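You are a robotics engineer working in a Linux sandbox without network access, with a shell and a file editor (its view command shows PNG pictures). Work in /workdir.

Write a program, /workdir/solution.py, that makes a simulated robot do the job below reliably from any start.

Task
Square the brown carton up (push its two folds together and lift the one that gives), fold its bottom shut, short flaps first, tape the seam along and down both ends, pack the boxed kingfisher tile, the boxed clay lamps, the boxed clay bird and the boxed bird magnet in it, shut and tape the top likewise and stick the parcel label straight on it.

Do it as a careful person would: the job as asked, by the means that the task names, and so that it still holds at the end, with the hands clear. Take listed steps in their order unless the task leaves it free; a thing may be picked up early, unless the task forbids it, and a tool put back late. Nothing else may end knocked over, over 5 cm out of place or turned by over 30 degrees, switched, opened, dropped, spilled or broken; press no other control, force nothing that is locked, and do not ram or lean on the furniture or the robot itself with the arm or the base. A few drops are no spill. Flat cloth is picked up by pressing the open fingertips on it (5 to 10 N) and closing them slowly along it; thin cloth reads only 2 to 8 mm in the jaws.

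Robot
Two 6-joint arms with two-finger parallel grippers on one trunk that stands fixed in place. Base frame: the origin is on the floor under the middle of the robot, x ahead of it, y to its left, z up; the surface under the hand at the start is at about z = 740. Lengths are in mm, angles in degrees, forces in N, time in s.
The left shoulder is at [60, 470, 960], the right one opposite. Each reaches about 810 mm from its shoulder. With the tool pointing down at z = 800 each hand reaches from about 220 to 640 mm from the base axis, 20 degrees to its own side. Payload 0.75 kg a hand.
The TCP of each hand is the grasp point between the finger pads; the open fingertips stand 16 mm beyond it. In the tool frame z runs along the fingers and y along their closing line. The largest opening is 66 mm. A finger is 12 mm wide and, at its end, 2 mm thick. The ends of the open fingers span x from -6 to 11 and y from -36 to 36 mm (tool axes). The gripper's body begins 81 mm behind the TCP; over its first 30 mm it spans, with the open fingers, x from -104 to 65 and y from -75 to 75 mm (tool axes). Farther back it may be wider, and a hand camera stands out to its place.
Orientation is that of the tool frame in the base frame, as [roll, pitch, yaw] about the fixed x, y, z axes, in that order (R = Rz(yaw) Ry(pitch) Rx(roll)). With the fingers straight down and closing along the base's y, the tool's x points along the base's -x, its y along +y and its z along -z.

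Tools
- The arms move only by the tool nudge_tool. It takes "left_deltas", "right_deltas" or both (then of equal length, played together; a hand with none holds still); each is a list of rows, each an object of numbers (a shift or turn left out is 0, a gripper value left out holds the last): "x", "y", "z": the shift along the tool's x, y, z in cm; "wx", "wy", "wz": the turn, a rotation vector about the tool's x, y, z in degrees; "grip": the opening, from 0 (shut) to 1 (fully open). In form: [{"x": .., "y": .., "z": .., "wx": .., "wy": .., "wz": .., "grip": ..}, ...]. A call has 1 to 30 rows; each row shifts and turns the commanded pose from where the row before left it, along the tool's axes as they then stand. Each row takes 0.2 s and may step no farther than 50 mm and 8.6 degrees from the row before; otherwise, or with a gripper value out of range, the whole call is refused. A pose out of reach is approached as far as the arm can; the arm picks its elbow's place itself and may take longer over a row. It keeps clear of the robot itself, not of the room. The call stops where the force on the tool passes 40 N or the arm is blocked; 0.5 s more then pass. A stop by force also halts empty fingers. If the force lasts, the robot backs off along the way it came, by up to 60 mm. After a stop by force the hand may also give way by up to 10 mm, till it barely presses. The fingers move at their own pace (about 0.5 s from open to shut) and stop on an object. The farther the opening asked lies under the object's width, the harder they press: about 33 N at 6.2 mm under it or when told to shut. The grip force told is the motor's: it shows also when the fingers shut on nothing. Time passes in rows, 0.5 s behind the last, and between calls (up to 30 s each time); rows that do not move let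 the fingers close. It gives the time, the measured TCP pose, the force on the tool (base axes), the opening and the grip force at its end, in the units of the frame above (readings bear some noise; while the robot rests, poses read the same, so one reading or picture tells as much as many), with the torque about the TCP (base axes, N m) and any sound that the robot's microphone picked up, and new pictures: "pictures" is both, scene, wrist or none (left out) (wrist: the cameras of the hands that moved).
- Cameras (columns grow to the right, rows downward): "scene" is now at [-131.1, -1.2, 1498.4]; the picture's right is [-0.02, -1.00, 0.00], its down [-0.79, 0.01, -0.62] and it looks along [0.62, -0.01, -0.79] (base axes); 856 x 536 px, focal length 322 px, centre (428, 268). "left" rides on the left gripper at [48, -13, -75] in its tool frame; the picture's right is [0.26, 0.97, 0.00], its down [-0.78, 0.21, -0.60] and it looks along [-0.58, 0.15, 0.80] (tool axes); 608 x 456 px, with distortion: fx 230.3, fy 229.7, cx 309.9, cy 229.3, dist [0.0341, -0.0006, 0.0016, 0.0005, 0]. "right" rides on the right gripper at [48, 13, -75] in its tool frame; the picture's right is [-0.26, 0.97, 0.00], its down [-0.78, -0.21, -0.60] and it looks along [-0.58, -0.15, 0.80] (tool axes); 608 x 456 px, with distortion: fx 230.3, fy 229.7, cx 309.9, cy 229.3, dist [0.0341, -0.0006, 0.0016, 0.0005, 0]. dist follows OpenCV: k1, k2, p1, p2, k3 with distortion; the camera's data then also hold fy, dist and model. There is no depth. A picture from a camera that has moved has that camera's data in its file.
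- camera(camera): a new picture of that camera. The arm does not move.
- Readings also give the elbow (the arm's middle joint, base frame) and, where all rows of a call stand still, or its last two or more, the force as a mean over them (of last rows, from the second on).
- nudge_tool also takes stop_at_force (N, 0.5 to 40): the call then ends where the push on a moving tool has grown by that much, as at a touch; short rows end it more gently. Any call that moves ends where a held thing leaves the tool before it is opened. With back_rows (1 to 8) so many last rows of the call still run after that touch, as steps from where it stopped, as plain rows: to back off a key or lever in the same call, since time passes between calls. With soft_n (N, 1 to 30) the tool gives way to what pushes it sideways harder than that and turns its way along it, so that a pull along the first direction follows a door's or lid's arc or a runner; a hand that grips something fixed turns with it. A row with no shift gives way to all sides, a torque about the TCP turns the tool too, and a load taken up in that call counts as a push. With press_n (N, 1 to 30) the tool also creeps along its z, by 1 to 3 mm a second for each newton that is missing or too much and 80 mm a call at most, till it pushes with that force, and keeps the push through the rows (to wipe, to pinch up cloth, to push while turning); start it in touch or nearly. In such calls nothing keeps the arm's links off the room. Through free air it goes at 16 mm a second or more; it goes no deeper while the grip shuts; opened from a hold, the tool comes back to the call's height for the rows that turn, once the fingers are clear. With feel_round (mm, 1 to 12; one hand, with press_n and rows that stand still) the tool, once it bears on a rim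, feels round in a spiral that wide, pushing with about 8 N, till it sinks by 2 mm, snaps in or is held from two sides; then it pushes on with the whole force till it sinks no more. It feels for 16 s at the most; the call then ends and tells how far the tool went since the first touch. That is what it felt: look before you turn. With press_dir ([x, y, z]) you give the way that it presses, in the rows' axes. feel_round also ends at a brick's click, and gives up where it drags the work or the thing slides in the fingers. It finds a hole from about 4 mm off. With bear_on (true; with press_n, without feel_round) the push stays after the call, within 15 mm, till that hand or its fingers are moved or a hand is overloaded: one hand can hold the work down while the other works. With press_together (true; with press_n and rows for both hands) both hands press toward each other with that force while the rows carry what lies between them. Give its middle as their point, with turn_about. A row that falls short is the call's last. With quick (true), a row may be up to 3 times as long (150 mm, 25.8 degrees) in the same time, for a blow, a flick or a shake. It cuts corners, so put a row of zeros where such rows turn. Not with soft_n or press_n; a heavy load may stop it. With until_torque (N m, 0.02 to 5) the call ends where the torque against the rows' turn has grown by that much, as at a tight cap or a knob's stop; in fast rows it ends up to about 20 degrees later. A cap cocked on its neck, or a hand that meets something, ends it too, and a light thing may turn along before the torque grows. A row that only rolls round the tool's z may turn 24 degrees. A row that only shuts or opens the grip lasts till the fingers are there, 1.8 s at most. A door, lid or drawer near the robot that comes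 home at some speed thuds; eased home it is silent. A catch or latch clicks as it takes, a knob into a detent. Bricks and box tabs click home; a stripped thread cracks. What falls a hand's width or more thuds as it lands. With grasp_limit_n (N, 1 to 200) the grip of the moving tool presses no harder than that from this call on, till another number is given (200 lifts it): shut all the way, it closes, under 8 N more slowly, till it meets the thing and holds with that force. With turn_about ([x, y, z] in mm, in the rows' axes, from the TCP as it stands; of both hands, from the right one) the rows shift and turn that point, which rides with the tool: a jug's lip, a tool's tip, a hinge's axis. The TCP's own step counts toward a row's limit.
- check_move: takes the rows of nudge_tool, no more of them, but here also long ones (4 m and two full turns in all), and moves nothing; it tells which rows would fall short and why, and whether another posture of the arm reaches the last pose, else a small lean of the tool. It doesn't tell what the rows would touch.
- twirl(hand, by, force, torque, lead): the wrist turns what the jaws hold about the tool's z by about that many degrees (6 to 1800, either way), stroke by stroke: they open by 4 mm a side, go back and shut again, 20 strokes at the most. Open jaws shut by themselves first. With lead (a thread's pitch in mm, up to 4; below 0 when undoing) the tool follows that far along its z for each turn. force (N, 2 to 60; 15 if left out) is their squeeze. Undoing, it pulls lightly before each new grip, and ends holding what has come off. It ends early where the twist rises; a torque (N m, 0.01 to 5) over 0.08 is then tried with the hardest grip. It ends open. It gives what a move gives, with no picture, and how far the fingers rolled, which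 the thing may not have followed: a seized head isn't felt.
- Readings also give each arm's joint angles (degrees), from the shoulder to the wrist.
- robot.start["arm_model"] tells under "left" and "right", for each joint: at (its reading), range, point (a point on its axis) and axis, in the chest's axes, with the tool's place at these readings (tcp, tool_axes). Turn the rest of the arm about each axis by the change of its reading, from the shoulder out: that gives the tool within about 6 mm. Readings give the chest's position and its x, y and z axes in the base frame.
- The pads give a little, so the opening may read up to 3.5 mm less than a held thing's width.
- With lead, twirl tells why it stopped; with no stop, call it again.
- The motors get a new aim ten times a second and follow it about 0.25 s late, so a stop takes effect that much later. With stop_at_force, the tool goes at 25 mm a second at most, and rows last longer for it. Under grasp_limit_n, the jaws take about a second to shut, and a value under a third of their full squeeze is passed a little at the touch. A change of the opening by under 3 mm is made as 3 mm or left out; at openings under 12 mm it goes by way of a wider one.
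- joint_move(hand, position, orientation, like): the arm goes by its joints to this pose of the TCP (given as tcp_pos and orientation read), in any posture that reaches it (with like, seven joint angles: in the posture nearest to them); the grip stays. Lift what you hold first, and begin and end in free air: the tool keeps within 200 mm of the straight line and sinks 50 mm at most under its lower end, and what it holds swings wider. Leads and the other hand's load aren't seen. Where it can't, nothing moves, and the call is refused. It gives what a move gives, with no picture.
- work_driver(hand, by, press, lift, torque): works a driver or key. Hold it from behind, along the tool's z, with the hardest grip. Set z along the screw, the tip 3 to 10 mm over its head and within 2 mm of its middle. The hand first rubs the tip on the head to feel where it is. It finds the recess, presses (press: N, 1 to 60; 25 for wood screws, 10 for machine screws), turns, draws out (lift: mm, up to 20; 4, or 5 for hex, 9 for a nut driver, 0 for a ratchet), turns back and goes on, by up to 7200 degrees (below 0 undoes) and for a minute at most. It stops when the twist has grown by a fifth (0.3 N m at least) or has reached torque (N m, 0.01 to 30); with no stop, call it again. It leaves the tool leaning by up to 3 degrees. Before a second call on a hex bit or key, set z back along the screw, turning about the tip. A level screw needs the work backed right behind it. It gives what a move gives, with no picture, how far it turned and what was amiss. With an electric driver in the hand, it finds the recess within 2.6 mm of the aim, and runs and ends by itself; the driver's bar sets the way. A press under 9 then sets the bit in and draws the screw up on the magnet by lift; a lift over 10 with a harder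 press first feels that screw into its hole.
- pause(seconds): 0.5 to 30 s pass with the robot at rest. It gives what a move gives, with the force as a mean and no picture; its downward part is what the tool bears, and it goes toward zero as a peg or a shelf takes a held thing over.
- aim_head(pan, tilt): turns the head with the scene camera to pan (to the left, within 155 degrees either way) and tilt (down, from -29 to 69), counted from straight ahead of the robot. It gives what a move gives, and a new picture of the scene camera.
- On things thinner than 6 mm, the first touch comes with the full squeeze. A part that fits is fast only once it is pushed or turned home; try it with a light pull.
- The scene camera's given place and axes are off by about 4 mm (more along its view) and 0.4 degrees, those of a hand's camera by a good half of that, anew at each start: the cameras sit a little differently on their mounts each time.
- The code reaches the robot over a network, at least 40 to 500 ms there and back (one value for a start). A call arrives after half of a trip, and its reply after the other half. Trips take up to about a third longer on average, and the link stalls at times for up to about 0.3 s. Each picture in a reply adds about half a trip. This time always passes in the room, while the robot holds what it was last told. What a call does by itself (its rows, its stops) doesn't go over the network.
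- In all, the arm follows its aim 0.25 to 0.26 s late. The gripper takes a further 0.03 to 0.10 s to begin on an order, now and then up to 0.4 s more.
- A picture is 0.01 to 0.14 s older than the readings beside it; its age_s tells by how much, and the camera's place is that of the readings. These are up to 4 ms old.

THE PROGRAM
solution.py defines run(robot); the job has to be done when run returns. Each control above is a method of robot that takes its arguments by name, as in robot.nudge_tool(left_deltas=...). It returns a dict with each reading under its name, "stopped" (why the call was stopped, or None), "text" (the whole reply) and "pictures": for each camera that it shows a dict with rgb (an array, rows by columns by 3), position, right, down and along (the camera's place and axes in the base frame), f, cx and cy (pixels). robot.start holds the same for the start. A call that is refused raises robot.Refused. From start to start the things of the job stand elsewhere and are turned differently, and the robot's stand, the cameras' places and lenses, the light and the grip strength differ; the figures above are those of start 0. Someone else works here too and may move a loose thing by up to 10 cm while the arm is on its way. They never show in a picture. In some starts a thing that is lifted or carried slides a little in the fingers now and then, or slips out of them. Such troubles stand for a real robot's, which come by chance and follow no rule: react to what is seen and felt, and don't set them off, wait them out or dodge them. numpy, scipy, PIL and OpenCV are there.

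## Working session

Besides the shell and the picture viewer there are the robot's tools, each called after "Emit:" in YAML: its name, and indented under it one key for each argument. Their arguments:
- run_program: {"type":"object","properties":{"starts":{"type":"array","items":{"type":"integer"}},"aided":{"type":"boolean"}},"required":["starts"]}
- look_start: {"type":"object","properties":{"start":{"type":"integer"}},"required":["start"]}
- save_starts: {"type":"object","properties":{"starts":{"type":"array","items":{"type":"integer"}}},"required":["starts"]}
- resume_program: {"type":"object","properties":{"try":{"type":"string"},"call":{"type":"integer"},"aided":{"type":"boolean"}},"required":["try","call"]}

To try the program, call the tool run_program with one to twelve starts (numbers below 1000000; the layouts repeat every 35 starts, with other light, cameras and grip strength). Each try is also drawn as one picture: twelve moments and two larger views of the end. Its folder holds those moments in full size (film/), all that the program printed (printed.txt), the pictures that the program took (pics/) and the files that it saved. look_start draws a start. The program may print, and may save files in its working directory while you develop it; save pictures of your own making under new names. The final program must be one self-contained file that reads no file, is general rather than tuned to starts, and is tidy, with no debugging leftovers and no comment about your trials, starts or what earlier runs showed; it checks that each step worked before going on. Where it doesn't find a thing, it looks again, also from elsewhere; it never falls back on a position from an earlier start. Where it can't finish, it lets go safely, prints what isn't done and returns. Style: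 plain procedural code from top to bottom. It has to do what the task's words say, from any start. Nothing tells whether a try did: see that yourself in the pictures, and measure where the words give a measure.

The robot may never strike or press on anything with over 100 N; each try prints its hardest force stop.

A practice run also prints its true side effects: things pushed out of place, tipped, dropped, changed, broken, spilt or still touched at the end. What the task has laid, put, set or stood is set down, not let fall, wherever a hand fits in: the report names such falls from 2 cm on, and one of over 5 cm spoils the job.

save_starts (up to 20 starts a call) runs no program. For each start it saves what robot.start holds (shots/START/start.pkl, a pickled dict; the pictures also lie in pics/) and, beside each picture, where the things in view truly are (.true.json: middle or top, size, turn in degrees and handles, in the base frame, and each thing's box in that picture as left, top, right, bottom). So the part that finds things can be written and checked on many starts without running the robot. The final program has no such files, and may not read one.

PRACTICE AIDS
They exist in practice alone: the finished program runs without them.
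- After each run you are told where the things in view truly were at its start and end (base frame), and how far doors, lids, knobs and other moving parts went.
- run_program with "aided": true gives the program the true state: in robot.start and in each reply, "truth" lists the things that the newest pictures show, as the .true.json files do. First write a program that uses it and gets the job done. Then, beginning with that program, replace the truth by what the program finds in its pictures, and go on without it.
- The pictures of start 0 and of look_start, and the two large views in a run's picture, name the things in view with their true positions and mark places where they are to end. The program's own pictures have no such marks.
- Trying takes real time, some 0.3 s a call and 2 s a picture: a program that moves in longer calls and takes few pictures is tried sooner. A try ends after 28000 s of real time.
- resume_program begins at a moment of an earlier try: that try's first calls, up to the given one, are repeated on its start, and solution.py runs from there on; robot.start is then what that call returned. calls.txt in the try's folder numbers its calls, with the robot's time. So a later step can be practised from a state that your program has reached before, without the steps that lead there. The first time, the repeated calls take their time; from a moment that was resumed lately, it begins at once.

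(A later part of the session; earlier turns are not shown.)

```bash
cd /workdir; cat src/a_core.py
```

```text
"""Square up a flat carton, tape its bottom, pack four boxed goods, tape its top and label it.

Lengths are in mm, angles in degrees, forces in N. A pose is (position, rotation matrix).
"""
import itertools
from types import SimpleNamespace

import cv2
import numpy as np
import scipy.sparse as sparse
from scipy.optimize import least_squares, minimize
from scipy.sparse.csgraph import connected_components
from scipy.spatial.transform import Rotation

X, Y, Z = np.eye(3)
HANDS = ("left", "right")
TABLE = 740.0
TIP = np.array([0, 0, 16.0])  # between the fingertips, tool axes
NOW = SimpleNamespace()       # the robot, its newest readings and what is known of the scene
ARM = {}                      # per hand: calibration, aim and command


class Failed(Exception):
    """A step did not work."""


class OutOfReach(Failed):
    """An arm cannot follow a route."""


# ---------------------------------------------------------------- geometry

def unit(v):
    v = np.asarray(v, float)
    return v / np.linalg.norm(v)


def cross(a, b):
    return np.array([a[1] * b[2] - a[2] * b[1], a[2] * b[0] - a[0] * b[2], a[0] * b[1] - a[1] * b[0]])


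def sin(a):
    return np.sin(np.radians(a))


def cos(a):
    return np.cos(np.radians(a))


def wrap(a, period=360):
    return (a + period / 2) % period - period / 2


def azimuth(v):
    return np.degrees(np.arctan2(v[1], v[0]))


def rot_y(a):
    c, s = cos(a), sin(a)
    return np.array([[c, 0, s], [0, 1, 0], [-s, 0, c]])


def rot_z(a):
    c, s = cos(a), sin(a)
    return np.array([[c, -s, 0], [s, c, 0], [0, 0, 1]])


def turn(vector):
    return Rotation.from_rotvec(vector, degrees=True).as_matrix()


def turn_of(matrix):
    return Rotation.from_matrix(matrix).as_rotvec(degrees=True)


def tool(along, x=None, y=None):
    """The tool's rotation with its fingers along a direction and its x or y near another."""
    z = unit(along)
    y = cross(z, x) if y is None else np.asarray(y, float)
    y = unit(y - z * (y @ z))
    return np.column_stack([cross(y, z), y, z])


def leaning(toward, tilt, roll=0):
    """The tool's rotation with its fingers down and its body leaning by `tilt` toward a level direction."""
    return tool(-toward * sin(tilt) - Z * cos(tilt), x=toward * cos(tilt) - Z * sin(tilt)) @ rot_z(roll)


def at(point, rotation, own=TIP):
    """The pose that brings the tool's point `own` to `point`."""
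    return np.asarray(point, float) - rotation @ own, rotation


# ---------------------------------------------------------------- the arms

SHOULDER = {"left": np.array([60.0, 470, 960]), "right": np.array([60.0, -470, 960])}
MIRROR = {"left": -1, "right": 1}
UPPER_ARM, ELBOW_SET, FOREARM, WRIST_TO_TCP = 305.85, 11.23, 300.0, 199.7
JOINT_LOW = np.array([-175, -104, 18, -175, -105, -175.0])
JOINT_HIGH = np.array([175, 70, 178, 175, 126, 175.0])
FRICTION = np.array([0.12, 0.5, 0.1, 0.13, 0.12, 0.15])  # lag of each joint, degrees
FRICTION_PER_LOAD = 0.075                                # further lag per N m
SAG = np.array([0, 0.17, 0.09, 0.5, 0.25, 0])            # degrees per N m of the arm's weight
GIVE = np.array([0.35, 0.235, 0.155, 0.85, 0.45, 1.5])   # degrees per N m of outer load
PLATFORM = (175.0, 833.0)                                # its front edge and its top
BODY = np.array([[-5, y, -95, 30] for y in (-55, 0, 55)]  # balls that cover the hand: x, y, z, radius
                + [[-88, 0, -122, 32], [52, 0, -87, 24], [0, 0, -150, 40], [0, 0, -200, 45]], float)


def links(hand, q):
    """TCP pose, elbow, wrist centre and joint axes for joint angles q."""
    s = MIRROR[hand]
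    base = rot_z(s * q[0])
    elbow = SHOULDER[hand] + base @ rot_y(q[1] + ELBOW_SET)[:, 2] * UPPER_ARM
    fore = base @ rot_y(q[1] + q[2])
    wrist = elbow + fore[:, 2] * FOREARM
    rolled = fore @ rot_z(s * q[3])
    rotation = rolled @ rot_y(q[4]) @ rot_z(s * q[5])
    axes = np.array([s * Z, base[:, 1], base[:, 1], s * fore[:, 2], rolled[:, 1], s * rotation[:, 2]])
    return wrist + rotation[:, 2] * WRIST_TO_TCP, rotation, elbow, wrist, axes


def forward(hand, q):
    return links(hand, q)[:2]


def inverse(hand, pose):
    """Both wrist postures that reach the pose; none if it is too far."""
    s = MIRROR[hand]
    w = pose[0] - pose[1][:, 2] * WRIST_TO_TCP - SHOULDER[hand]
    c = (w @ w - UPPER_ARM ** 2 - FOREARM ** 2) / (2 * UPPER_ARM * FOREARM)
    if abs(c) > 1:
        return []
    bend = np.degrees(np.arccos(c))
    lean = np.degrees(np.arctan2(np.hypot(w[0], w[1]), w[2]) - np.arctan2(FOREARM * sin(bend), UPPER_ARM + FOREARM * c))
    m = (rot_z(azimuth(w)) @ rot_y(lean + bend)).T @ pose[1]
    q4, q5, q6 = azimuth(m[:, 2]), np.degrees(np.arccos(np.clip(m[2, 2], -1, 1))), azimuth([-m[2, 0], m[2, 1]])
    arm = [s * azimuth(w), lean - ELBOW_SET, bend + ELBOW_SET]
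    return [np.array(arm + [s * q4, q5, s * q6]), np.array(arm + [s * wrap(q4 + 180), -q5, s * wrap(q6 + 180)])]


def nearest(hand, pose, near):
    options = [near + wrap(q - near) for q in inverse(hand, pose)]
    return min(options, key=lambda q: np.abs(q - near).sum(), default=None)


def margin(q):
    return -99 if q is None else np.minimum(q - JOINT_LOW, JOINT_HIGH - q).min()


def headroom(hand, q):
    """How far the gripper's body, its cameras and the wrist stay clear of the robot's platform."""
    p, rotation = forward(hand, q)
    points = p + BODY[:, :3] @ rotation.T
    ahead, above = points[:, 0] - PLATFORM[0], points[:, 2] - PLATFORM[1]
    return (np.hypot(np.maximum(ahead, 0), np.maximum(above, 0)) + np.minimum(np.maximum(ahead, above), 0) - BODY[:, 3]).min()


def command_for(hand, q, way, push):
    """The pose to ask for so that the soft joints come to q while the tool exerts `push`."""
    arm = ARM[hand]
    p, rotation, elbow, wrist, axes = links(hand, q)
    pivots = np.array([SHOULDER[hand], SHOULDER[hand], elbow, wrist, wrist, wrist])

    def torque(point, force):
        return (np.cross(point - pivots, force) * axes).sum(1) / 1000

    weight = (torque((SHOULDER[hand] + elbow) / 2, -7.85 * Z) * (np.arange(6) < 2)
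              + torque((elbow + wrist) / 2, -7.85 * Z) * (np.arange(6) < 3)
              + torque(wrist + 90 * rotation[:, 2], -8.8 * Z))
    outer = torque(p + rotation @ arm.load_at, -arm.load * Z) + torque(p + rotation @ arm.push_at, -push)
    lag = way * (FRICTION + FRICTION_PER_LOAD * np.abs(weight + outer))
    return q - arm.offset + lag - SAG * weight - GIVE * outer + arm.trim


def call(name, **arguments):
    try:
        reply = getattr(NOW.robot, name)(**arguments)
    except NOW.robot.Refused as refusal:
        raise Failed("the robot refused a move: " + str(refusal)) from None
    NOW.read = {key: value for key, value in NOW.read.items() if "mean" not in key}
    NOW.read.update({key: value for key, value in reply.items() if key != "pictures"})
    for hand in HANDS:
        if hand + " hand" in (reply["stopped"] or ""):
            rebase(hand)
    return reply


def joints_read(hand):
    return np.delete(np.array(NOW.read[hand + "_joint angles"], float), 2)


def pose_read(hand):
    rotation = Rotation.from_euler("xyz", NOW.read[hand + "_orientation"], degrees=True).as_matrix()
    return np.array(NOW.read[hand + "_tcp_pos"], float), rotation


def joints(hand):
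    """The true joint angles, refined by the finer pose reading."""
    rough = joints_read(hand)
    fine = nearest(hand, pose_read(hand), rough)
    if fine is None or np.abs(fine - rough).max() > 0.5:
        fine = rough
    return fine + ARM[hand].offset


def where(hand, own=None):
    """The true pose of the tool, or the true place of one of its points."""
    p, rotation = forward(hand, joints(hand))
    return (p, rotation) if own is None else p + rotation @ own


def aim(hand):
    return forward(hand, ARM[hand].q)


def shifted(hand, by):
    p, rotation = aim(hand)
    return p + by, rotation


def force(hand):
    return np.array(NOW.read.get(hand + "_mean force") or NOW.read[hand + "_contact_force"], float)


def opening(hand):
    return NOW.read[hand + "_grip_width"]


def rebase(hand):
    """Take the place where the hand is as its aim and command, as the robot does after a stop."""
    arm = ARM[hand]
    arm.q, arm.command = joints(hand), pose_read(hand)
    arm.way, arm.trim, arm.push, arm.adrift = np.zeros(6), np.zeros(6), np.zeros(3), True


def play(paths, grip=None, push=None, rest=2, **options):
    """Run the hands along equally long lists of joint angles. True unless the robot stopped them."""
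    commands = {}
    for hand, path in paths.items():
        arm = ARM[hand]
        before, after = arm.push, np.asarray((push or {}).get(hand, arm.push), float)
        commands[hand] = [arm.command]
        for k, q in enumerate(path):
            step = q - arm.q
            arm.way = np.clip(arm.way + step / 0.1, -1, 1)
            arm.trim = arm.trim * np.exp(-np.abs(step) / 12)
            arm.q, arm.push = q, before + (after - before) * (k + 1) / len(path)
            commands[hand].append(forward(hand, command_for(hand, q, arm.way, arm.push)))
        arm.command = commands[hand][-1]
    rows = {hand: [] for hand in paths}
    for k in range(len(commands[hand]) - 1):
        steps = {h: (c[k][1].T @ (c[k + 1][0] - c[k][0]), turn_of(c[k][1].T @ c[k + 1][1])) for h, c in commands.items()}
        parts = 1 + int(max(max(np.linalg.norm(s) / 49, np.linalg.norm(w) / 8.5) for s, w in steps.values()))
        for h, (s, w) in steps.items():
            for i in range(parts):
                values = np.r_[turn(w * i / parts).T @ s / parts / 10, w / parts]
                rows[h].append(dict(zip(("x", "y", "z", "wx", "wy", "wz"), map(float, values))))
    for hand in rows:
        rows[hand] += [{} for _ in range(rest)]
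        if grip and hand in grip:
            rows[hand][0]["grip"] = float(np.clip(grip[hand] / 66, 0, 1))
    for first in range(0, len(rows[hand]), 30):
        reply = call("nudge_tool", **{h + "_deltas": r[first:first + 30] for h, r in rows.items()}, **options)
        NOW.stop = reply["stopped"] or ("short" if "out of reach" in reply["text"] else None)
        if NOW.stop:
            for h in paths:
                rebase(h)
            return False
    return True


def trace(routes, speed, spin, starts=None):
    """Joint paths that lead the hands together on straight lines through their poses; None if out of reach."""
    routes = {h: r if isinstance(r, list) else [r] for h, r in routes.items()}
    paths = {h: [starts[h] if starts else ARM[h].q] for h in routes}
    for k in range(max(map(len, routes.values()))):
        legs = {}
        for h, route in routes.items():
            (p, rotation), goal = forward(h, paths[h][-1]), route[min(k, len(route) - 1)]
            legs[h] = p, rotation, goal[0] - p, turn_of(rotation.T @ goal[1])
        count = max(1, int(np.ceil(5 * max(max(np.linalg.norm(s) / speed, np.linalg.norm(w) / spin) for _, _, s, w in legs.values()) - 0.05)))
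        for h, (p, rotation, s, w) in legs.items():
            for share in np.arange(1, count + 1) / count:
                q = nearest(h, (p + s * share, rotation @ turn(w * share)), paths[h][-1])
                if margin(q) < min(0, margin(paths[h][0])):
                    return None
                paths[h].append(q)
    return {h: path[1:] for h, path in paths.items()}


def by_hand(left, right):
    return {hand: value for hand, value in zip(HANDS, (left, right)) if value is not None}


def go(left=None, right=None, speed=150, spin=35, **options):
    """Move along straight lines through a pose or a list of poses for each hand."""
    paths = trace(by_hand(left, right), speed, spin)
    if paths is None:
        raise OutOfReach("a pose is out of reach")
    if not play(paths, **options):
        raise Failed("a move was stopped: " + NOW.stop)


def both(routes, first, last=None, **options):
    """Move both hands to one pose of their routes, or along a stretch of them."""
    go(*[routes[hand][first] if last is None else routes[hand][first:last] for hand in HANDS], **options)


def posture(hand, pose):
    """The joint angles for a pose, with the forearm rolled least; None if out of reach."""
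    return min((q for q in inverse(hand, pose) if margin(q) > 2), key=lambda q: abs(q[3]), default=None)


def hand_clearance(pose, width, points):
    """How clear a gripper, with its fingers, cameras and wrist, stays of points."""
    parts = [([-5, 0, -95.5], [30, 75, 14.5]), ([-85, 0, -122], [25, 22, 23]), ([52, 0, -87], [13, 28, 13]), ([0, 0, -175], [42, 42, 65])]
    for near, far in ((0, 8), (8, 18), (18, 30), (30, 44), (44, 61), (61, 97)):
        back = (near + far) / 2
        thick = min(2 + 0.38 * back, 25)
        parts += [([0, side * (width + thick) / 2, 16 - back], [min(6 + 0.29 * back, 27), thick / 2, (far - near) / 2]) for side in (-1, 1)]
    middles, halves = np.array(parts).transpose(1, 0, 2)
    local = (points - pose[0]) @ pose[1]
    local = local[np.linalg.norm(local + Z * 100, axis=1) < 180]
    return outside(local[:, None], (middles, np.eye(3), halves)).min(initial=40)


def room(hand, poses, clear_of=np.zeros((0, 3))):
    """What is left to joint limits, a straight wrist, the platform and given points on the way through poses; and the first joint angles."""
    found = [(-99, None)]
    for first in inverse(hand, poses[0]):
        path = trace({hand: list(poses)}, 200, 60, {hand: first})
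        if path and min(abs(q[4]) for q in path[hand]) < 14:
            path = trace({hand: list(poses)}, 40, 15, {hand: first})
        if path:
            spare = min(min(margin(q), abs(q[4]), headroom(hand, q), hand_clearance(forward(hand, q), 0, clear_of) + 4) for q in path[hand] + [first])
            found.append((spare - abs(first[3]) / 1000, first))
    return max(found, key=lambda item: item[0])


def roomiest(hand, options, route, enough=22, **more):
    """The first option whose route has room enough, else the best one: its route, first joint angles and the option."""
    best = (3, None, None)
    for option in options:
        spare, first = room(hand, route(option), **more)
        if spare > best[0]:
            best = spare, first, option
        if spare >= enough:
            break
    if best[1] is None:
        raise OutOfReach("a pose is out of reach")
    return route(best[2]), best[1], best[2]


def glide(goals, **options):
    """Move evenly by the joints to the angles given per hand."""
    count = 1
    for hand, q in goals.items():
        poses = [forward(hand, ARM[hand].q + (q - ARM[hand].q) * share) for share in np.linspace(0, 1, 9)]
        for a, b in zip(poses, poses[1:]):
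            count = max(count, 8 * np.linalg.norm(a[0] - b[0]) / 44, np.linalg.norm(turn_of(a[1].T @ b[1])))
        count = max(count, np.abs(q - ARM[hand].q).max() / 11)
    shares = np.linspace(0, 1, int(np.ceil(count)) + 1)[1:]
    done = play({h: [ARM[h].q + (q - ARM[h].q) * share for share in shares] for h, q in goals.items()}, **options)
    if not done and NOW.stop != "short":
        raise Failed("a move was stopped: " + NOW.stop)
    for hand, q in goals.items():
        if not done or np.abs(joints(hand) - q).max() > 12:
            anchor(hand, q)


def swing(left=None, right=None, **options):
    """Move by the joints through free air. Rows cannot pass a straight wrist, so a short joint move does."""
    goals = by_hand(left, right)
    for hand in goals:
        if ARM[hand].adrift:
            anchor(hand, ARM[hand].q)
    straight = {h: ARM[h].q + (q - ARM[h].q) * ARM[h].q[4] / (ARM[h].q[4] - q[4]) for h, q in goals.items() if ARM[h].q[4] * q[4] < 0}
    if straight:
        bend = {hand: np.eye(6)[4] * 13 * np.sign(goals[hand][4]) for hand in straight}
        glide({h: straight[h] - bend[h] if h in straight else (ARM[h].q + q) / 2 for h, q in goals.items()}, **options)
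        for hand in straight:
            anchor(hand, straight[hand] + bend[hand])
    glide(goals, **options)


def balls(hand, q, width):
    """Middles and radii of balls that cover fingers, gripper and forearm."""
    p, rotation, elbow, wrist, _ = links(hand, q)
    fingers = [[0, side * (width / 2 + out), z, radius] for side in (-1, 1) for out, z, radius in ((0, 10, 8), (4, -10, 15), (8, -35, 22), (10, -62, 27))]
    own = np.vstack([fingers, BODY])
    forearm = wrist + np.outer(np.linspace(0.2, 1, 5), elbow - wrist)
    return np.vstack([p + own[:, :3] @ rotation.T, forearm]), np.r_[own[:, 3], [45] * 5]


def outside(points, block):
    """How far points lie outside a block given as (middle, axes, half sizes); below zero within it."""
    over = np.abs((points - block[0]) @ block[1]) - block[2]
    return np.linalg.norm(np.maximum(over, 0), axis=-1) + np.minimum(over.max(-1), 0)


def clearances(postures, blocks):
    """For joint angles of both arms: how clear each is of each block, and how clear they are of each other."""
    (a, a_size), (b, b_size) = [balls(hand, postures[hand], opening(hand)) for hand in HANDS]
    apart = (np.linalg.norm(a[:, None] - b, axis=2) - a_size[:, None] - b_size).min()
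    return np.array([apart - 15] + [(outside(p, block) - size).min() for p, size in ((a, a_size), (b, b_size)) for block in blocks])


def rise(*hands, by=80):
    """Stop pushing and draw hands up and back along their fingers, or raise the arms where that is out of reach."""
    for hand in hands:
        ARM[hand].push = ARM[hand].push * 0
        try:
            go(**{hand: shifted(hand, (Z - aim(hand)[1][:, 2] / 2) * by)}, speed=80)
        except Failed:
            play({hand: list(np.linspace(ARM[hand].q, np.maximum(ARM[hand].q - np.eye(6)[1] * by / 7, JOINT_LOW), 7))})


def travel(left=None, right=None, **options):
    """Move to joint angles by a way that keeps clear of the things on the table, raising the arms as need be."""
    goals, blocks = by_hand(left, right), obstacles()
    start = {hand: ARM[hand].q for hand in HANDS}
    end = {**start, **goals}
    needed = np.minimum(20, np.minimum(clearances(start, blocks), clearances(end, blocks)) - 2)

    def aside(postures, up, out):
        return {h: np.maximum(q - [out, up, 0, 0, 0, 0], JOINT_LOW + 5) if h in goals else q for h, q in postures.items()}

    best = (-np.inf, None)
    detours = [(0, 0), (12, 0), (0, 14), (12, 14), (25, 0), (25, 25), (40, 15)]
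    for first, last in sorted(((a, b) for a in detours for b in detours), key=lambda pair: np.sum(pair)):
        stops = [start] + [aside(start, *first)] * any(first) + [aside(end, *last)] * any(last) + [end]
        spare = min((clearances({h: a[h] + (b[h] - a[h]) * share for h in HANDS}, blocks) - needed).min()
                    for a, b in zip(stops, stops[1:])
                    for share in np.linspace(0, 1, 3 + int(max(np.abs(a[h] - b[h]).max() for h in HANDS) / 7)))
        if spare > best[0] + 1:
            best = spare, stops
        if spare >= 0:
            break
    for stop in best[1][1:]:
        swing(*[stop[h] if h in goals else None for h in HANDS], rest=2 if stop is end else 0, **options)


def miss(hand, own=TIP):
    """How far a point of the tool lies from its aim."""
    p, rotation = aim(hand)
    return where(hand, own) - p - rotation @ own


def settle(*hands, within=1.0, own=TIP, along=1):
    """In free air, trim the commands till the tools are at their aims, or are so along an axis."""
    for _ in range(3):
        off = [h for h in hands if np.linalg.norm(miss(h, own) * along) > within and np.linalg.norm(force(h)) < 13]
        if not off:
            break
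        for hand in off:
            arm = ARM[hand]
            rest = np.clip(arm.q - joints(hand), -1.5, 1.5)
            matters = np.abs(rest) > 0.06
            arm.way = np.where(matters, np.sign(rest), arm.way)
            arm.trim = arm.trim + rest * matters * 0.9
        play({h: [ARM[h].q] for h in off}, rest=1)


def jaws(limit=200, **widths):
    """Open or shut the grippers to so many mm, pressing no harder than the limit."""
    rows = {h + "_deltas": [{"grip": float(np.clip(w / 66, 0, 1))}, {}] for h, w in widths.items()}
    call("nudge_tool", grasp_limit_n=limit, **rows)


def anchor(hand, q):
    """Send the arm to joint angles by an absolute command, so that the command is known exactly."""
    arm = ARM[hand]
    arm.way = np.where(np.abs(q - arm.q) > 0.3, np.sign(q - arm.q), arm.way)
    arm.q, arm.trim, arm.push, arm.adrift = q, np.zeros(6), np.zeros(3), False
    asked = command_for(hand, q, arm.way, arm.push)
    arm.command = forward(hand, asked)
    angles = Rotation.from_matrix(arm.command[1]).as_euler("xyz", degrees=True)
    reply = call("joint_move", hand=hand, position=arm.command[0].tolist(), orientation=angles.tolist(),
                 like=np.insert(asked, 2, 0).tolist())
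    if reply["stopped"]:
        rebase(hand)


def wake(robot):
    NOW.robot, NOW.read = robot, {key: value for key, value in robot.start.items() if key != "pictures"}
    for hand in HANDS:
        ARM[hand] = SimpleNamespace(offset=np.zeros(6), holds=None, load=0.0, load_at=np.zeros(3), push_at=TIP)
        rebase(hand)
```

```bash
cd /workdir; sed -n 1,470p src/e_steps.py
```

```text
# ---------------------------------------------------------------- closing in

def close_in(hover, find, within=6):
    """Hover at a thing and look again from there, till it lies where it was last seen. Gives what hovering gave."""
    for _ in range(5):
        result, postures = hover(), [ARM[hand].q for hand in HANDS]
        if find() < within:
            return result if all(ARM[hand].q is q for hand, q in zip(HANDS, postures)) else hover()
    raise Failed("a thing would not keep still")


def begin_both(options, route, enough, own=None):
    """Choose a route about the carton for each hand, and go with shut fingers to where they begin."""
    def hover():
        chosen = {hand: roomiest(hand, options, lambda option: route(hand, option), enough, clear_of=loose_points()) for hand in HANDS}
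        travel(*[chosen[hand][1] for hand in HANDS], grip={"left": 0, "right": 0})
        return chosen

    for hand in HANDS:
        ARM[hand].push_at = own(hand) if own else TIP
    routes = {hand: route(hand, option) for hand, (_, _, option) in close_in(hover, find_carton, 10).items()}
    both(routes, 0, rest=0)
    return routes


# ---------------------------------------------------------------- squaring up

CORNER, EDGE = np.array([6, 0, 16.0]), np.array([0, -33, 16.0])  # of the shut left fingertips, of the open right one


def fold_stop(out, up, tilt=20, across=-35):
    """The left hand's pose with its shut fingertips beside the left fold."""
    c, e, n = sleeve()
    return at(c - e * (105 + out) + n * across + Z * up, tool(e * sin(tilt) - Z * cos(tilt), x=e), CORNER)


def fold_lifter(out, up, angle=2):
    """The right hand's pose with one fingertip at the right fold, which first rises from the elbow: the shoulder bears the push."""
    c, e, n = sleeve()
    point = c + e * (105 + out + 150 * cos(angle)) - n * 35 + Z * (up + 150 * (sin(angle) - sin(2)))
    tilt, sway = np.interp(angle, [10, 80], [18, 45]), np.interp(angle, [2, 10, 25], [-2, 3, 0])
    return at(point, turn(unit(cross(Z, point - SHOULDER["right"])) * sway) @ tool(-e * sin(tilt) - Z * cos(tilt), x=-n), EDGE)


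def dragged(hand, angle, shift=0):
    """The flat carton as it lies when a hand has dragged its end round by an angle, and so far to the left."""
    c, e, _ = sleeve()
    return carton_state(c + (e - rot_z(-angle) @ e) * (75 - 108 * MIRROR[hand]) - e * shift, NOW.box.az - angle, "sleeve", 2)


def drag_needed(hand, spare):
    """How far the flat carton has to turn and shift for the right hand to clear the gun and its board, or the left one the robot."""
    box, states = NOW.box, [dragged(hand, angle) for angle in range(25)]
    roll = np.array([NOW.gun.middle + rot_z(NOW.gun.az) @ [39 + 55 * cos(a), 7.5 + 55 * sin(a), 28] for a in range(0, 360, 10)])
    for angle, NOW.box in enumerate(states):
        if NOW.box.az < -106 or spare < (fold_stop(0, 0)[0][0] - 392 if hand == "left" else hand_clearance(fold_lifter(7, 0), 66, roll)):
            break
    (c, e, n), NOW.box = sleeve(), box
    return angle, max(0, 13 + spare - off_board(c + e * 255 - n * 35)) * (hand == "right")


def drag_flat(hand):
    """Turn and shift the flat carton by dragging one end along under the fingertips."""
    drag, (c, e, n), side = drag_needed(hand, 10), sleeve(), MIRROR[hand]
    ARM[hand].push_at = TIP
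    log("drag", "%s%d,%.0f" % (hand[0], *drag))  # DEV

    def on_carton(up, angle=0, shift=0):
        along = rot_z(-angle) @ e * side
        point = c + e * (75 - 108 * side - shift) + along * 258 - n * 35 + Z * (up + 10 + side)
        return at(point, leaning(along, 18, 45 + 45 * side))

    travel(**{hand: roomiest(hand, (130, 100), lambda high: [on_carton(high), on_carton(0)], 5)[1]}, grip={hand: 0})
    go(**{hand: on_carton(65)})
    if find_flat() < 10:
        go(**{hand: on_carton(13)})
        go(**{hand: on_carton(0)}, speed=30, push={hand: -Z * 7})
        go(**{hand: on_carton(0, *drag)}, speed=35, push={hand: unit(on_carton(0, *drag)[0] - on_carton(0)[0]) * 4 - Z * 7}, rest=3)
        go(**{hand: on_carton(20, *drag)}, push={hand: 0 * Z}, speed=60, rest=0)
        go(**{hand: on_carton(110, *drag)})
        NOW.box = dragged(hand, *drag)
        find_flat()


def hover_at_folds():
    """Bring the hands over the folds. Gives the left one's tilt and place along its fold, chosen clear of the goods."""
    for hand in HANDS * 2:
        if any(drag_needed(hand, 3)):
            drag_flat(hand)
    things, options = loose_points(), [(tilt, across) for across in (-35, -10, 15, 40) for tilt in (20, 11)]
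    choice = max(options, key=lambda option: min(hand_clearance(fold_stop(6, 4, *option), 0, things), 5))
    high, low = (fold_stop(8, 150, *choice), fold_lifter(8, 150)), (fold_stop(-10, 60, *choice), fold_lifter(6, 75))
    travel(*[roomiest(hand, [0], lambda _: [a, b])[1] for hand, a, b in zip(HANDS, high, low)], grip={"left": 0, "right": 66})
    go(*low)
    return choice


def open_carton():
    """Push the two folds together, lift the right one till the walls stand, and pin the carton down by that fold."""
    def stop(out, up=0, angle=0):
        return fold_stop(out, floor + up, np.interp(angle, [45, 70], [tilt, 28]), across)

    def span():
        return np.linalg.norm((where("right", EDGE) - where("left", CORNER)) @ np.column_stack([e, Z]))

    def raise_wall(angle, push, **options):
        go(stop(0.5, 0, angle), fold_lifter(0.5, asked, angle), speed=np.interp(angle, [2, 25], [20, 50]),
           push={"left": e * push - min(push, 5) * Z, "right": -(e * cos(angle) + Z * sin(angle)) * push}, **options)

    tilt, across = close_in(hover_at_folds, find_flat)
    ARM["left"].push_at, ARM["right"].push_at = CORNER, EDGE
    (_, e, _), floor = sleeve(), 12 * sin(tilt)

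    # Feel for the table with both hands.
    go([stop(-10, 17), stop(6, 15)], fold_lifter(7, 18), speed=80, rest=0)
    go(stop(6, -6), fold_lifter(6, -5), speed=25, rest=3)
    felt, table = where("left", CORNER)[2] - TABLE, where("right", EDGE)[2] - TABLE - 0.8
    log("table %.1f %.1f" % (felt - floor, table), tilt, across, force("left")[2], force("right")[2])  # DEV
    if max(felt - floor, table) > 6.5:
        raise Failed("the fingertips did not get down beside the folds")
    NOW.edge_height = asked = NOW.edge_height or table + FOLD_EDGE
    floor = felt
    go(stop(6), fold_lifter(8, asked + 4), speed=30, rest=0)
    go(left=stop(-2), speed=20, push={"left": -2 * Z})
    NOW.box.middle = NOW.box.middle + e * max(0, (where("left", CORNER) - NOW.box.middle) @ e + 107)

    # The right fingertip has to meet the fold's edge: lower it lifts the whole carton, higher it slips over.
    for _ in range(7):
        go(stop(1), fold_lifter(6, asked + 4), push={"left": -2 * Z, "right": 0 * Z}, speed=30, rest=1)
        for push in (3, 8):
            raise_wall(2, push)
            height, slipped = where("right", EDGE)[2] - TABLE, span() < 356
            if slipped:
                NOW.edge_height = min(max(height - 4, table + 5), NOW.edge_height)
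            wrong = 3 if slipped else height - NOW.edge_height
            if not -2.5 < wrong < 2:
                break
        log("edge off %.1f s%.1f" % (wrong, span()))  # DEV
        if -1.8 < wrong < 1:
            break
        asked -= 0.7 * np.clip(wrong, -3, 3)
    for push in (16, 19, 22, 24, 26):
        if span() < 353:
            NOW.edge_height -= 1
            raise Failed("a fingertip slipped over its fold")
        raise_wall(2, push)
        if (force("right") - force("left")) @ e > 54 or force("right") @ e > 31:
            break

    flat = span()
    for angle, share in ((5, 1), (8, 0.9), (11, 0.8), (16, 0.7), (25, 0.55)):
        raise_wall(angle, push * share)
    log("span %.1f -> %.1f push %d" % (flat, span(), push))  # DEV
    if not 2.2 < flat - span() < 16:
        for angle in (16, 8, 2):
            raise_wall(angle, 6)
        NOW.edge_height += 1.3 if flat - span() < 8 else -0.7
        raise Failed("the fold did not give")
    for angle, push in ((35, 8), (50, 5), (65, 4), (77, 5), (85, 11)):
        raise_wall(angle, push)
    go(stop(14, 14, 90), fold_lifter(0.5, asked, 89), push={"left": 0 * Z, "right": -e * 1.5 - Z * 11}, speed=30)
    go(left=[stop(30, 46, 90), stop(60, 156, 90)], speed=100)
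    NOW.box.shear = 90


def flap_grip():
    """Where the left bottom flap of the lying carton is pinched."""
    c, e, n = sleeve()
    return c - e * 105 + 75 * (e * cos(NOW.box.shear) + Z * sin(NOW.box.shear)) - n * 100.5 + Z * 3.5


def find_pinched(point):
    """Find the lying carton whose flap is pinched at a point, which holds its walls square."""
    _, e, n = sleeve()
    NOW.box.middle, NOW.box.shear = np.r_[(point + e * 105 + n * 100.5)[:2], TABLE], 90
    find_sleeve()


def pin_sleeve(point):
    """Press the right fingertip down on the upper right edge of the carton that is pinched at a point."""
    ARM["right"].push_at = EDGE
    find_pinched(point)
    poses = [fold_lifter(-4, FOLD_EDGE + up, NOW.box.shear) for up in (100, 55, 0)]
    travel(right=roomiest("right", [0], lambda _: poses)[1], grip={"right": 66})
    go(right=poses[1])
    go(right=poses[2], speed=35, push={"right": -Z * 11})


def stand_carton(pinned):
    """Pinch the left bottom flap, overbend the creases while the right hand pins the carton, and stand it bottom up."""
    ARM["left"].push_at = np.zeros(3)
    goal = np.r_[work_place(), 963.5]

    def pinching(e, pitch):
        n = cross(Z, e)
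        return tool(n * cos(pitch) - Z * sin(pitch), x=-Z * cos(pitch) - n * sin(pitch))

    def flip(hand, pitch, point):
        """From the pinch up and round to the work place; the right jaws let their flap turn."""
        e, middle, poses = sleeve()[1], point + sleeve()[1] * LONG, []
        for share in np.linspace(0, 1, 10):
            side = rot_z(wrap(-90 - NOW.box.az) * share) @ e
            place = middle + (goal - middle) * share + Z * (40 - 25 * share + 45 * sin(180 * share))
            turned = min(share / 0.88, 1) * min(90, 127 - pitch) if hand == "left" else np.interp(share, [0, 0.88, 1], [0, 24, 38])
            poses.append((place + side * LONG * MIRROR[hand], pinching(side, pitch + turned)))
        return poses

    def route(hand, pitch, point):
        e = sleeve()[1]
        place, rotation = point + e * LONG * (1 + MIRROR[hand]), pinching(e, pitch)
        back = place - sleeve()[2] * 54
        return [(back + e * 30 * MIRROR[hand] + Z * 90, rotation), (back + Z * 52, rotation), (place, rotation)] + flip(hand, pitch, point)

    find_sleeve()
    left, first, pitch = roomiest("left", (35, 40, 45, 30), lambda pitch: route("left", pitch, flap_grip()), 12)
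    travel(left=first, grip={"left": 66})
    for tries_left in (2, 1, 0):
        close_in(lambda: go(left=route("left", pitch, flap_grip())[1], grip={"left": 66}), find_sleeve, 12)
        point, e = flap_grip(), sleeve()[1]
        go(left=route("left", pitch, point)[2], speed=60)
        settle("left", own=np.zeros(3), within=2)
        jaws(20, left=0)
        if 0.3 < opening("left") < 9:
            break
        jaws(left=66)
        if not tries_left:
            raise Failed("the left hand missed the flap")
    if not pinned:
        pin_sleeve(point)
    arc = [(point + 210 * (Z * sin(a) + e * (1 - cos(a))), pinching(e, pitch)) for a in np.linspace(0, 48, 7)]
    go(arc[1:], aim("right"), speed=100, push={"right": -4 * Z})
    call("pause", seconds=8)
    go(arc[-2::-1], shifted("right", Z * 30 + e * 25), speed=100, push={"right": 0 * Z})
    point = point + e * max(8, (point + e * 2 * LONG)[1] - 80)
    go(left=(point, pinching(e, pitch)), speed=60)
    ARM["right"].push_at = np.zeros(3)
    find_pinched(point)
    right, first, _ = roomiest("right", (35, 42, 50, 58), lambda pitch: route("right", pitch, point), 12)
    travel(right=first, grip={"right": 66})
    go(right=right[1])
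    go(right=right[2], speed=60)
    jaws(5, right=0)
    go(flip("left", pitch, point), right[3:], speed=120, spin=30)
    go(*[[shifted(hand, -Z * 12), shifted(hand, X * 16 - Z * 14)] for hand in HANDS], speed=40)
    jaws(left=30, right=30)
    go(*[(aim(hand)[0] + Z * 58 - X * 20, turn(-Y * 10) @ aim(hand)[1]) for hand in HANDS])
    NOW.box = carton_state(work_place() + [40, 0], -88, "bottom up", 86)
    find_stood()


# ---------------------------------------------------------------- the flaps

def lead_in(angle, up=42):
    """Places (out, up) from a flap's hinge for a fingertip that gets under the splayed flap and raises it."""
    if angle > -8:
        return [(25, up)]
    return [(FLAP * sin(-angle) + 22, FLAP * cos(angle) - 16)] + [(FLAP * sin(-a) + 7, FLAP * cos(a) - 16) for a in np.linspace(angle, -10, 3)]


def fold_short_flaps(farthest, seconds):
    """Fold both short flaps deep into the carton and hold them, so that they stay down."""
    def route(hand, sway):
        (top, e, m), lead = lid(), lead_in(min(NOW.box.flaps[:2]))
        out = e * MIRROR[hand]

        def pose(x, z, angle=0):
            rotation = turn(e * (sway + np.interp(angle, [90, 150], [0, 9 - sway]))) @ leaning(out, np.interp(angle, [95, 150], [25, 1]), 90 * MIRROR[hand])
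            return at(top + out * (LONG + x) + Z * (z - 5.75) + m * 8, rotation)

        arc = np.r_[np.linspace(0, farthest, 11), np.linspace(farthest, 60, 6)[1:]]
        return ([pose(lead[0][0], 110)] + [pose(*place) for place in lead]
                + [pose(4 * cos(a) - 42 * sin(a), 42 * cos(a) + 2 * sin(a), a) for a in arc] + [pose(-10, 110)])

    routes = begin_both((0, 8, -8), route, 10)
    both(routes, 1, speed=120)
    both(routes, 2, -6, speed=70)
    call("pause", seconds=seconds)
    both(routes, -6, 99, speed=90)
    NOW.box.flaps[:2], NOW.box.shear = 86, np.clip(NOW.box.shear, 87.5, 92.5)
    find_flaps(0, 1)


def fold_long_flaps(seconds):
    """Fold both long flaps over the short ones and hold them; they spring back about half way.

    The hands push against each other. If one flap is already down, its hand first pins the carton by it.
    """
    def route(hand, option):
        (top, e, m), lead = lid(), lead_in(min(NOW.box.flaps[2:]), 67)
        side, out = e * MIRROR[hand], -m * MIRROR[hand]
        arc = [(a, np.interp(a, [0, 16, 60], [67, 66, 48])) for a in np.r_[np.linspace(0, 94, 7), 70, 50, 30]]
        places = [(lead[0][0], 105)] + lead + [(5 * cos(a) - r * sin(a), r * cos(a) + 5 * sin(a)) for a, r in arc] + [(0, 105)]
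        return [at(top - e * 20 - side * 3 + out * (WIDE + x) + Z * (z - 1.75), leaning(rot_z(option[0]) @ side, option[1])) for x, z in places]

    routes = begin_both([(0, 43), (10, 43), (-10, 43), (0, 50), (20, 45), (-20, 45)], route, 15)
    both(routes, 1, speed=120)
    if max(NOW.box.flaps[2:]) > 30:
        for hand in HANDS[::1 if NOW.box.flaps[2] > NOW.box.flaps[3] else -1]:
            go(**{hand: routes[hand][2:-4]}, speed=60)
            go(**{hand: routes[hand][-5]}, push={hand: -Z * 8})
    else:
        both(routes, 2, -4, speed=60)
    call("pause", seconds=seconds)
    both(routes, -4, push={hand: 0 * Z for hand in HANDS}, speed=60, rest=0)
    both(routes, -3, 99, speed=80)
    NOW.box.flaps[2:], NOW.box.shear = 48, 90
    find_flaps(2, 3)


def within_reach(step, *arguments):
    """Do a step where the carton stands or, if the hands can't, at the work place."""
    try:
        step(*arguments)
    except OutOfReach:
        shift_carton(work_place(), -90, 0.5)
        step(*arguments)


def fold_flaps():
    """Short flaps first, again if they rise too far for the long ones to pass; then the long ones."""
    for farthest, seconds in ((152, 12), (156, 20), (160, 28)):
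        if min(NOW.box.flaps[:2]) < 82 and max(NOW.box.flaps[2:]) < 25:
            within_reach(fold_short_flaps, farthest, seconds)
    if min(NOW.box.flaps[:2]) < 75:
        raise Failed("the short flaps would not stay folded")
    for seconds in (10, 20, 28):
        if min(NOW.box.flaps[2:]) < 40:
            within_reach(fold_long_flaps, seconds)
    if min(NOW.box.flaps[2:]) < 35:
        raise Failed("the long flaps would not stay folded")


def splay_flaps():
    """Bend the four top flaps outward, out of the gripper's way."""
    def route(hand, sway):
        (top, e, m), poses = lid(), []
        side = e * MIRROR[hand]
        out, half, farthest = (side, LONG, 80) if short else (-m * MIRROR[hand], WIDE, 105)
        for a in np.r_[-18, np.linspace(0, farthest, 7)]:
            tilt = np.interp(a, [0, farthest], [5, 15] if short else [28, 15])
            rotation = leaning(rot_z(sway) @ side, tilt, 90 * MIRROR[hand] * short - sway)
            poses.append(at(top - e * 30 * (not short) + out * (half + 55 * sin(a) - 5 * cos(a)) + Z * (55 * cos(a) + 3 * sin(a) - 1.75 - 4 * short), rotation))
        return [(poses[0][0] + Z * 55, poses[0][1])] + poses + [(poses[-1][0] + Z * 105 + side * 20, poses[-1][1])]

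    for short, pair in ((True, [0, 1]), (False, [2, 3])) * 2:
        if max(NOW.box.flaps[pair]) > -25:
            routes = begin_both((0, 20, -20, 40, -40), route, 10)
            both(routes, 1, speed=100)
            both(routes, 2, -1, speed=70)
            call("pause", seconds=2)
            both(routes, -1, speed=90)
            NOW.box.flaps[pair] = -35 if short else -42
            find_flaps(*pair)


# ---------------------------------------------------------------- moving the carton

def clasping(hand, point, e, sway, tilt, out):
    """The pose that lays the back of the shut fingers against a wall that lies so far out from a point in the carton."""
    side = e * MIRROR[hand]
    return at(point + side * out, turn(e * sway) @ leaning(side, tilt, 90 * MIRROR[hand]), finger_back(hand))


def finger_back(hand):
    return TIP + Y * 2 * MIRROR[hand]


def squeeze(az, newtons):
    return {hand: rot_z(az) @ X * -MIRROR[hand] * newtons for hand in HANDS}


def carry_clasped(stations, options, landed, newtons, half=LONG):
    """Clasp two walls and carry the carton through what stations() lists: (point, azimuth from wall to wall, roll about that line).

    Then the carton is as `landed` says. If it follows a fingertip that has dug into the card, that one is prised out.
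    """
    def pose(hand, option, station, out=0, up=0):
        return clasping(hand, station[0] + Z * up, rot_z(station[1]) @ X, option[0] + station[2], option[1], half + out)

    def route(hand, option):
        way = stations()
        places = [(way[0], 45, 60), (way[0], 14)] + [(station,) for station in way] + [(way[-1], 20), (way[-1], 45, 60)]
        return [pose(hand, option, *place) for place in places]

    def prising(hand):
        ways = [[routes[hand][-3]] + [pose(hand, (sway, 12), last, out) for out in (5, 22)] for sway in range(-45, 46, 15)]
        ways.sort(key=lambda way: np.linalg.norm(way[0][1] - way[1][1]))
        return next((way for way in ways if room(hand, way)[0] > 6), routes[hand][-3:])

    routes, push = begin_both(options, route, 18, finger_back), 3
    first, *_, last = stations()
    both(routes, 1)
    for _ in range(3):
        both(routes, 2, speed=25, push=squeeze(first[1], push))
        push = np.clip(newtons + 1.15 * (miss("left") - miss("right")) @ rot_z(first[1]) @ X, -8, 18)
    both(routes, 3, -2, speed=70, spin=22, push=squeeze(last[1], push), rest=3)
    both(routes, -2, speed=60, push=squeeze(0, 0))
    vars(NOW.box).update(landed)
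    find_carton(movable=())
    log("clasp push %.1f drift %.1f" % (push, (NOW.box.middle - last[0]) @ rot_z(last[1]) @ X))  # DEV
    if abs((NOW.box.middle - last[0]) @ rot_z(last[1]) @ X) > 10:
        ways = {hand: prising(hand) for hand in HANDS}
        both(ways, 0, speed=40, push=squeeze(last[1], push - 1.5))
        both(ways, 1, speed=40)
        both(ways, 2, speed=40, push=squeeze(0, 0))
        vars(NOW.box).update(landed)
    both(routes, -1)


def shove_carton(place):
    """Bring the carton nearer to a place with one hand: by the inside of a wall if it is open, else from behind."""
    (top, e, m), faces, things, is_open = lid(), dotted(carton_faces(NOW.box), 10), loose_points(), max(NOW.box.flaps) < 20
    way, half = max(((e, LONG), (-e, LONG), (m, WIDE), (-m, WIDE)), key=lambda side: side[0][:2] @ (place - top[:2]))
    gap, start = way[:2] @ (place - top[:2]), top + way * (half - 32 if is_open else -half - 32)
    best = (3, None, None, None)
    for depth, az, tilt, roll in itertools.product((28, 10, -8) if is_open else (32,), range(0, 360, 30), (10, 25, 40), (0, 90, -90)):
        poses = [at(start + way * ahead + Z * (up - depth), leaning(rot_z(az) @ X, tilt, roll))
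                 for ahead, up in ((0, 130), (0, 65), (0, 0), (gap + 22, 0), (gap, 0), (gap, 130))]
        for hand in HANDS:
            if best[0] < 15 and ARM[hand].holds is None and min(hand_clearance(pose, 0, faces) for pose in poses[:3]) > 6:
                best = max(best, (*room(hand, poses, things), hand, poses), key=lambda plan: plan[0])
    _, first, hand, poses = best
    if hand is None:
        raise OutOfReach("the carton is out of reach")
    ARM[hand].push_at = TIP
    travel(**{h: first if h == hand else lookout(h, top) for h in HANDS}, grip={hand: 0})
    go(**{hand: poses[1:]}, speed=60)
    NOW.box.middle = NOW.box.middle + way * gap


def carry_level(place, az, tilts, half=LONG):
    """Carry the standing carton to a place and a heading by its end walls, or by its long ones."""
    box, quarter = NOW.box, 90 * (half == WIDE)

    def stations():
        start, goal, lift = lid()[0] - Z * 42, np.r_[place, lid()[0][2] - 42], 20 * (box.stance == "bottom up")
        return [(start + (goal - start) * share + Z * up, box.az + (az - box.az) * share + quarter, 0)
                for share, up in [(0, 0)] + [(share, lift) for share in np.linspace(0, 1, 5)] + [(1, 0)]]

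    options = [(sway, tilt) for tilt in tilts for sway in (0, 15, -15, 30, -30, 45, -45)]
    carry_clasped(stations, options, {"middle": np.r_[place, TABLE], "az": az}, 6.5, half)


def shift_carton(place, az, slack=1):
    """Bring the standing carton to a place and a heading, unless it is about there. Splayed flaps leave no room to clasp it."""
    box = NOW.box
    splayed = min(box.flaps[:2]) < -20
    for _ in range(5):
        gap = np.linalg.norm(box.middle[:2] - place)
        if gap < 25 and splayed or gap < 20 * slack and abs(box.az - az) < 7 * slack:
            return
        try:
            carry_level(place, az, () if splayed else (21, 27, 35) if min(box.flaps[:2]) > 60 else (42, 48, 37))
            slack *= 1.5
        except OutOfReach:
            shove_carton(place if splayed else work_place())
        find_carton([hand for hand in HANDS if ARM[hand].holds is None])
    raise Failed("the carton could not be moved")


def turn_round():
    """Turn the shut carton till its other end is to the right."""
    place = np.array([tape_place()[0][0], work_place()[1]])
    shift_carton(place, -135)
    carry_level(place, -225, (21, 27, 35), WIDE)
    NOW.box.az += 180
    find_carton()
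```

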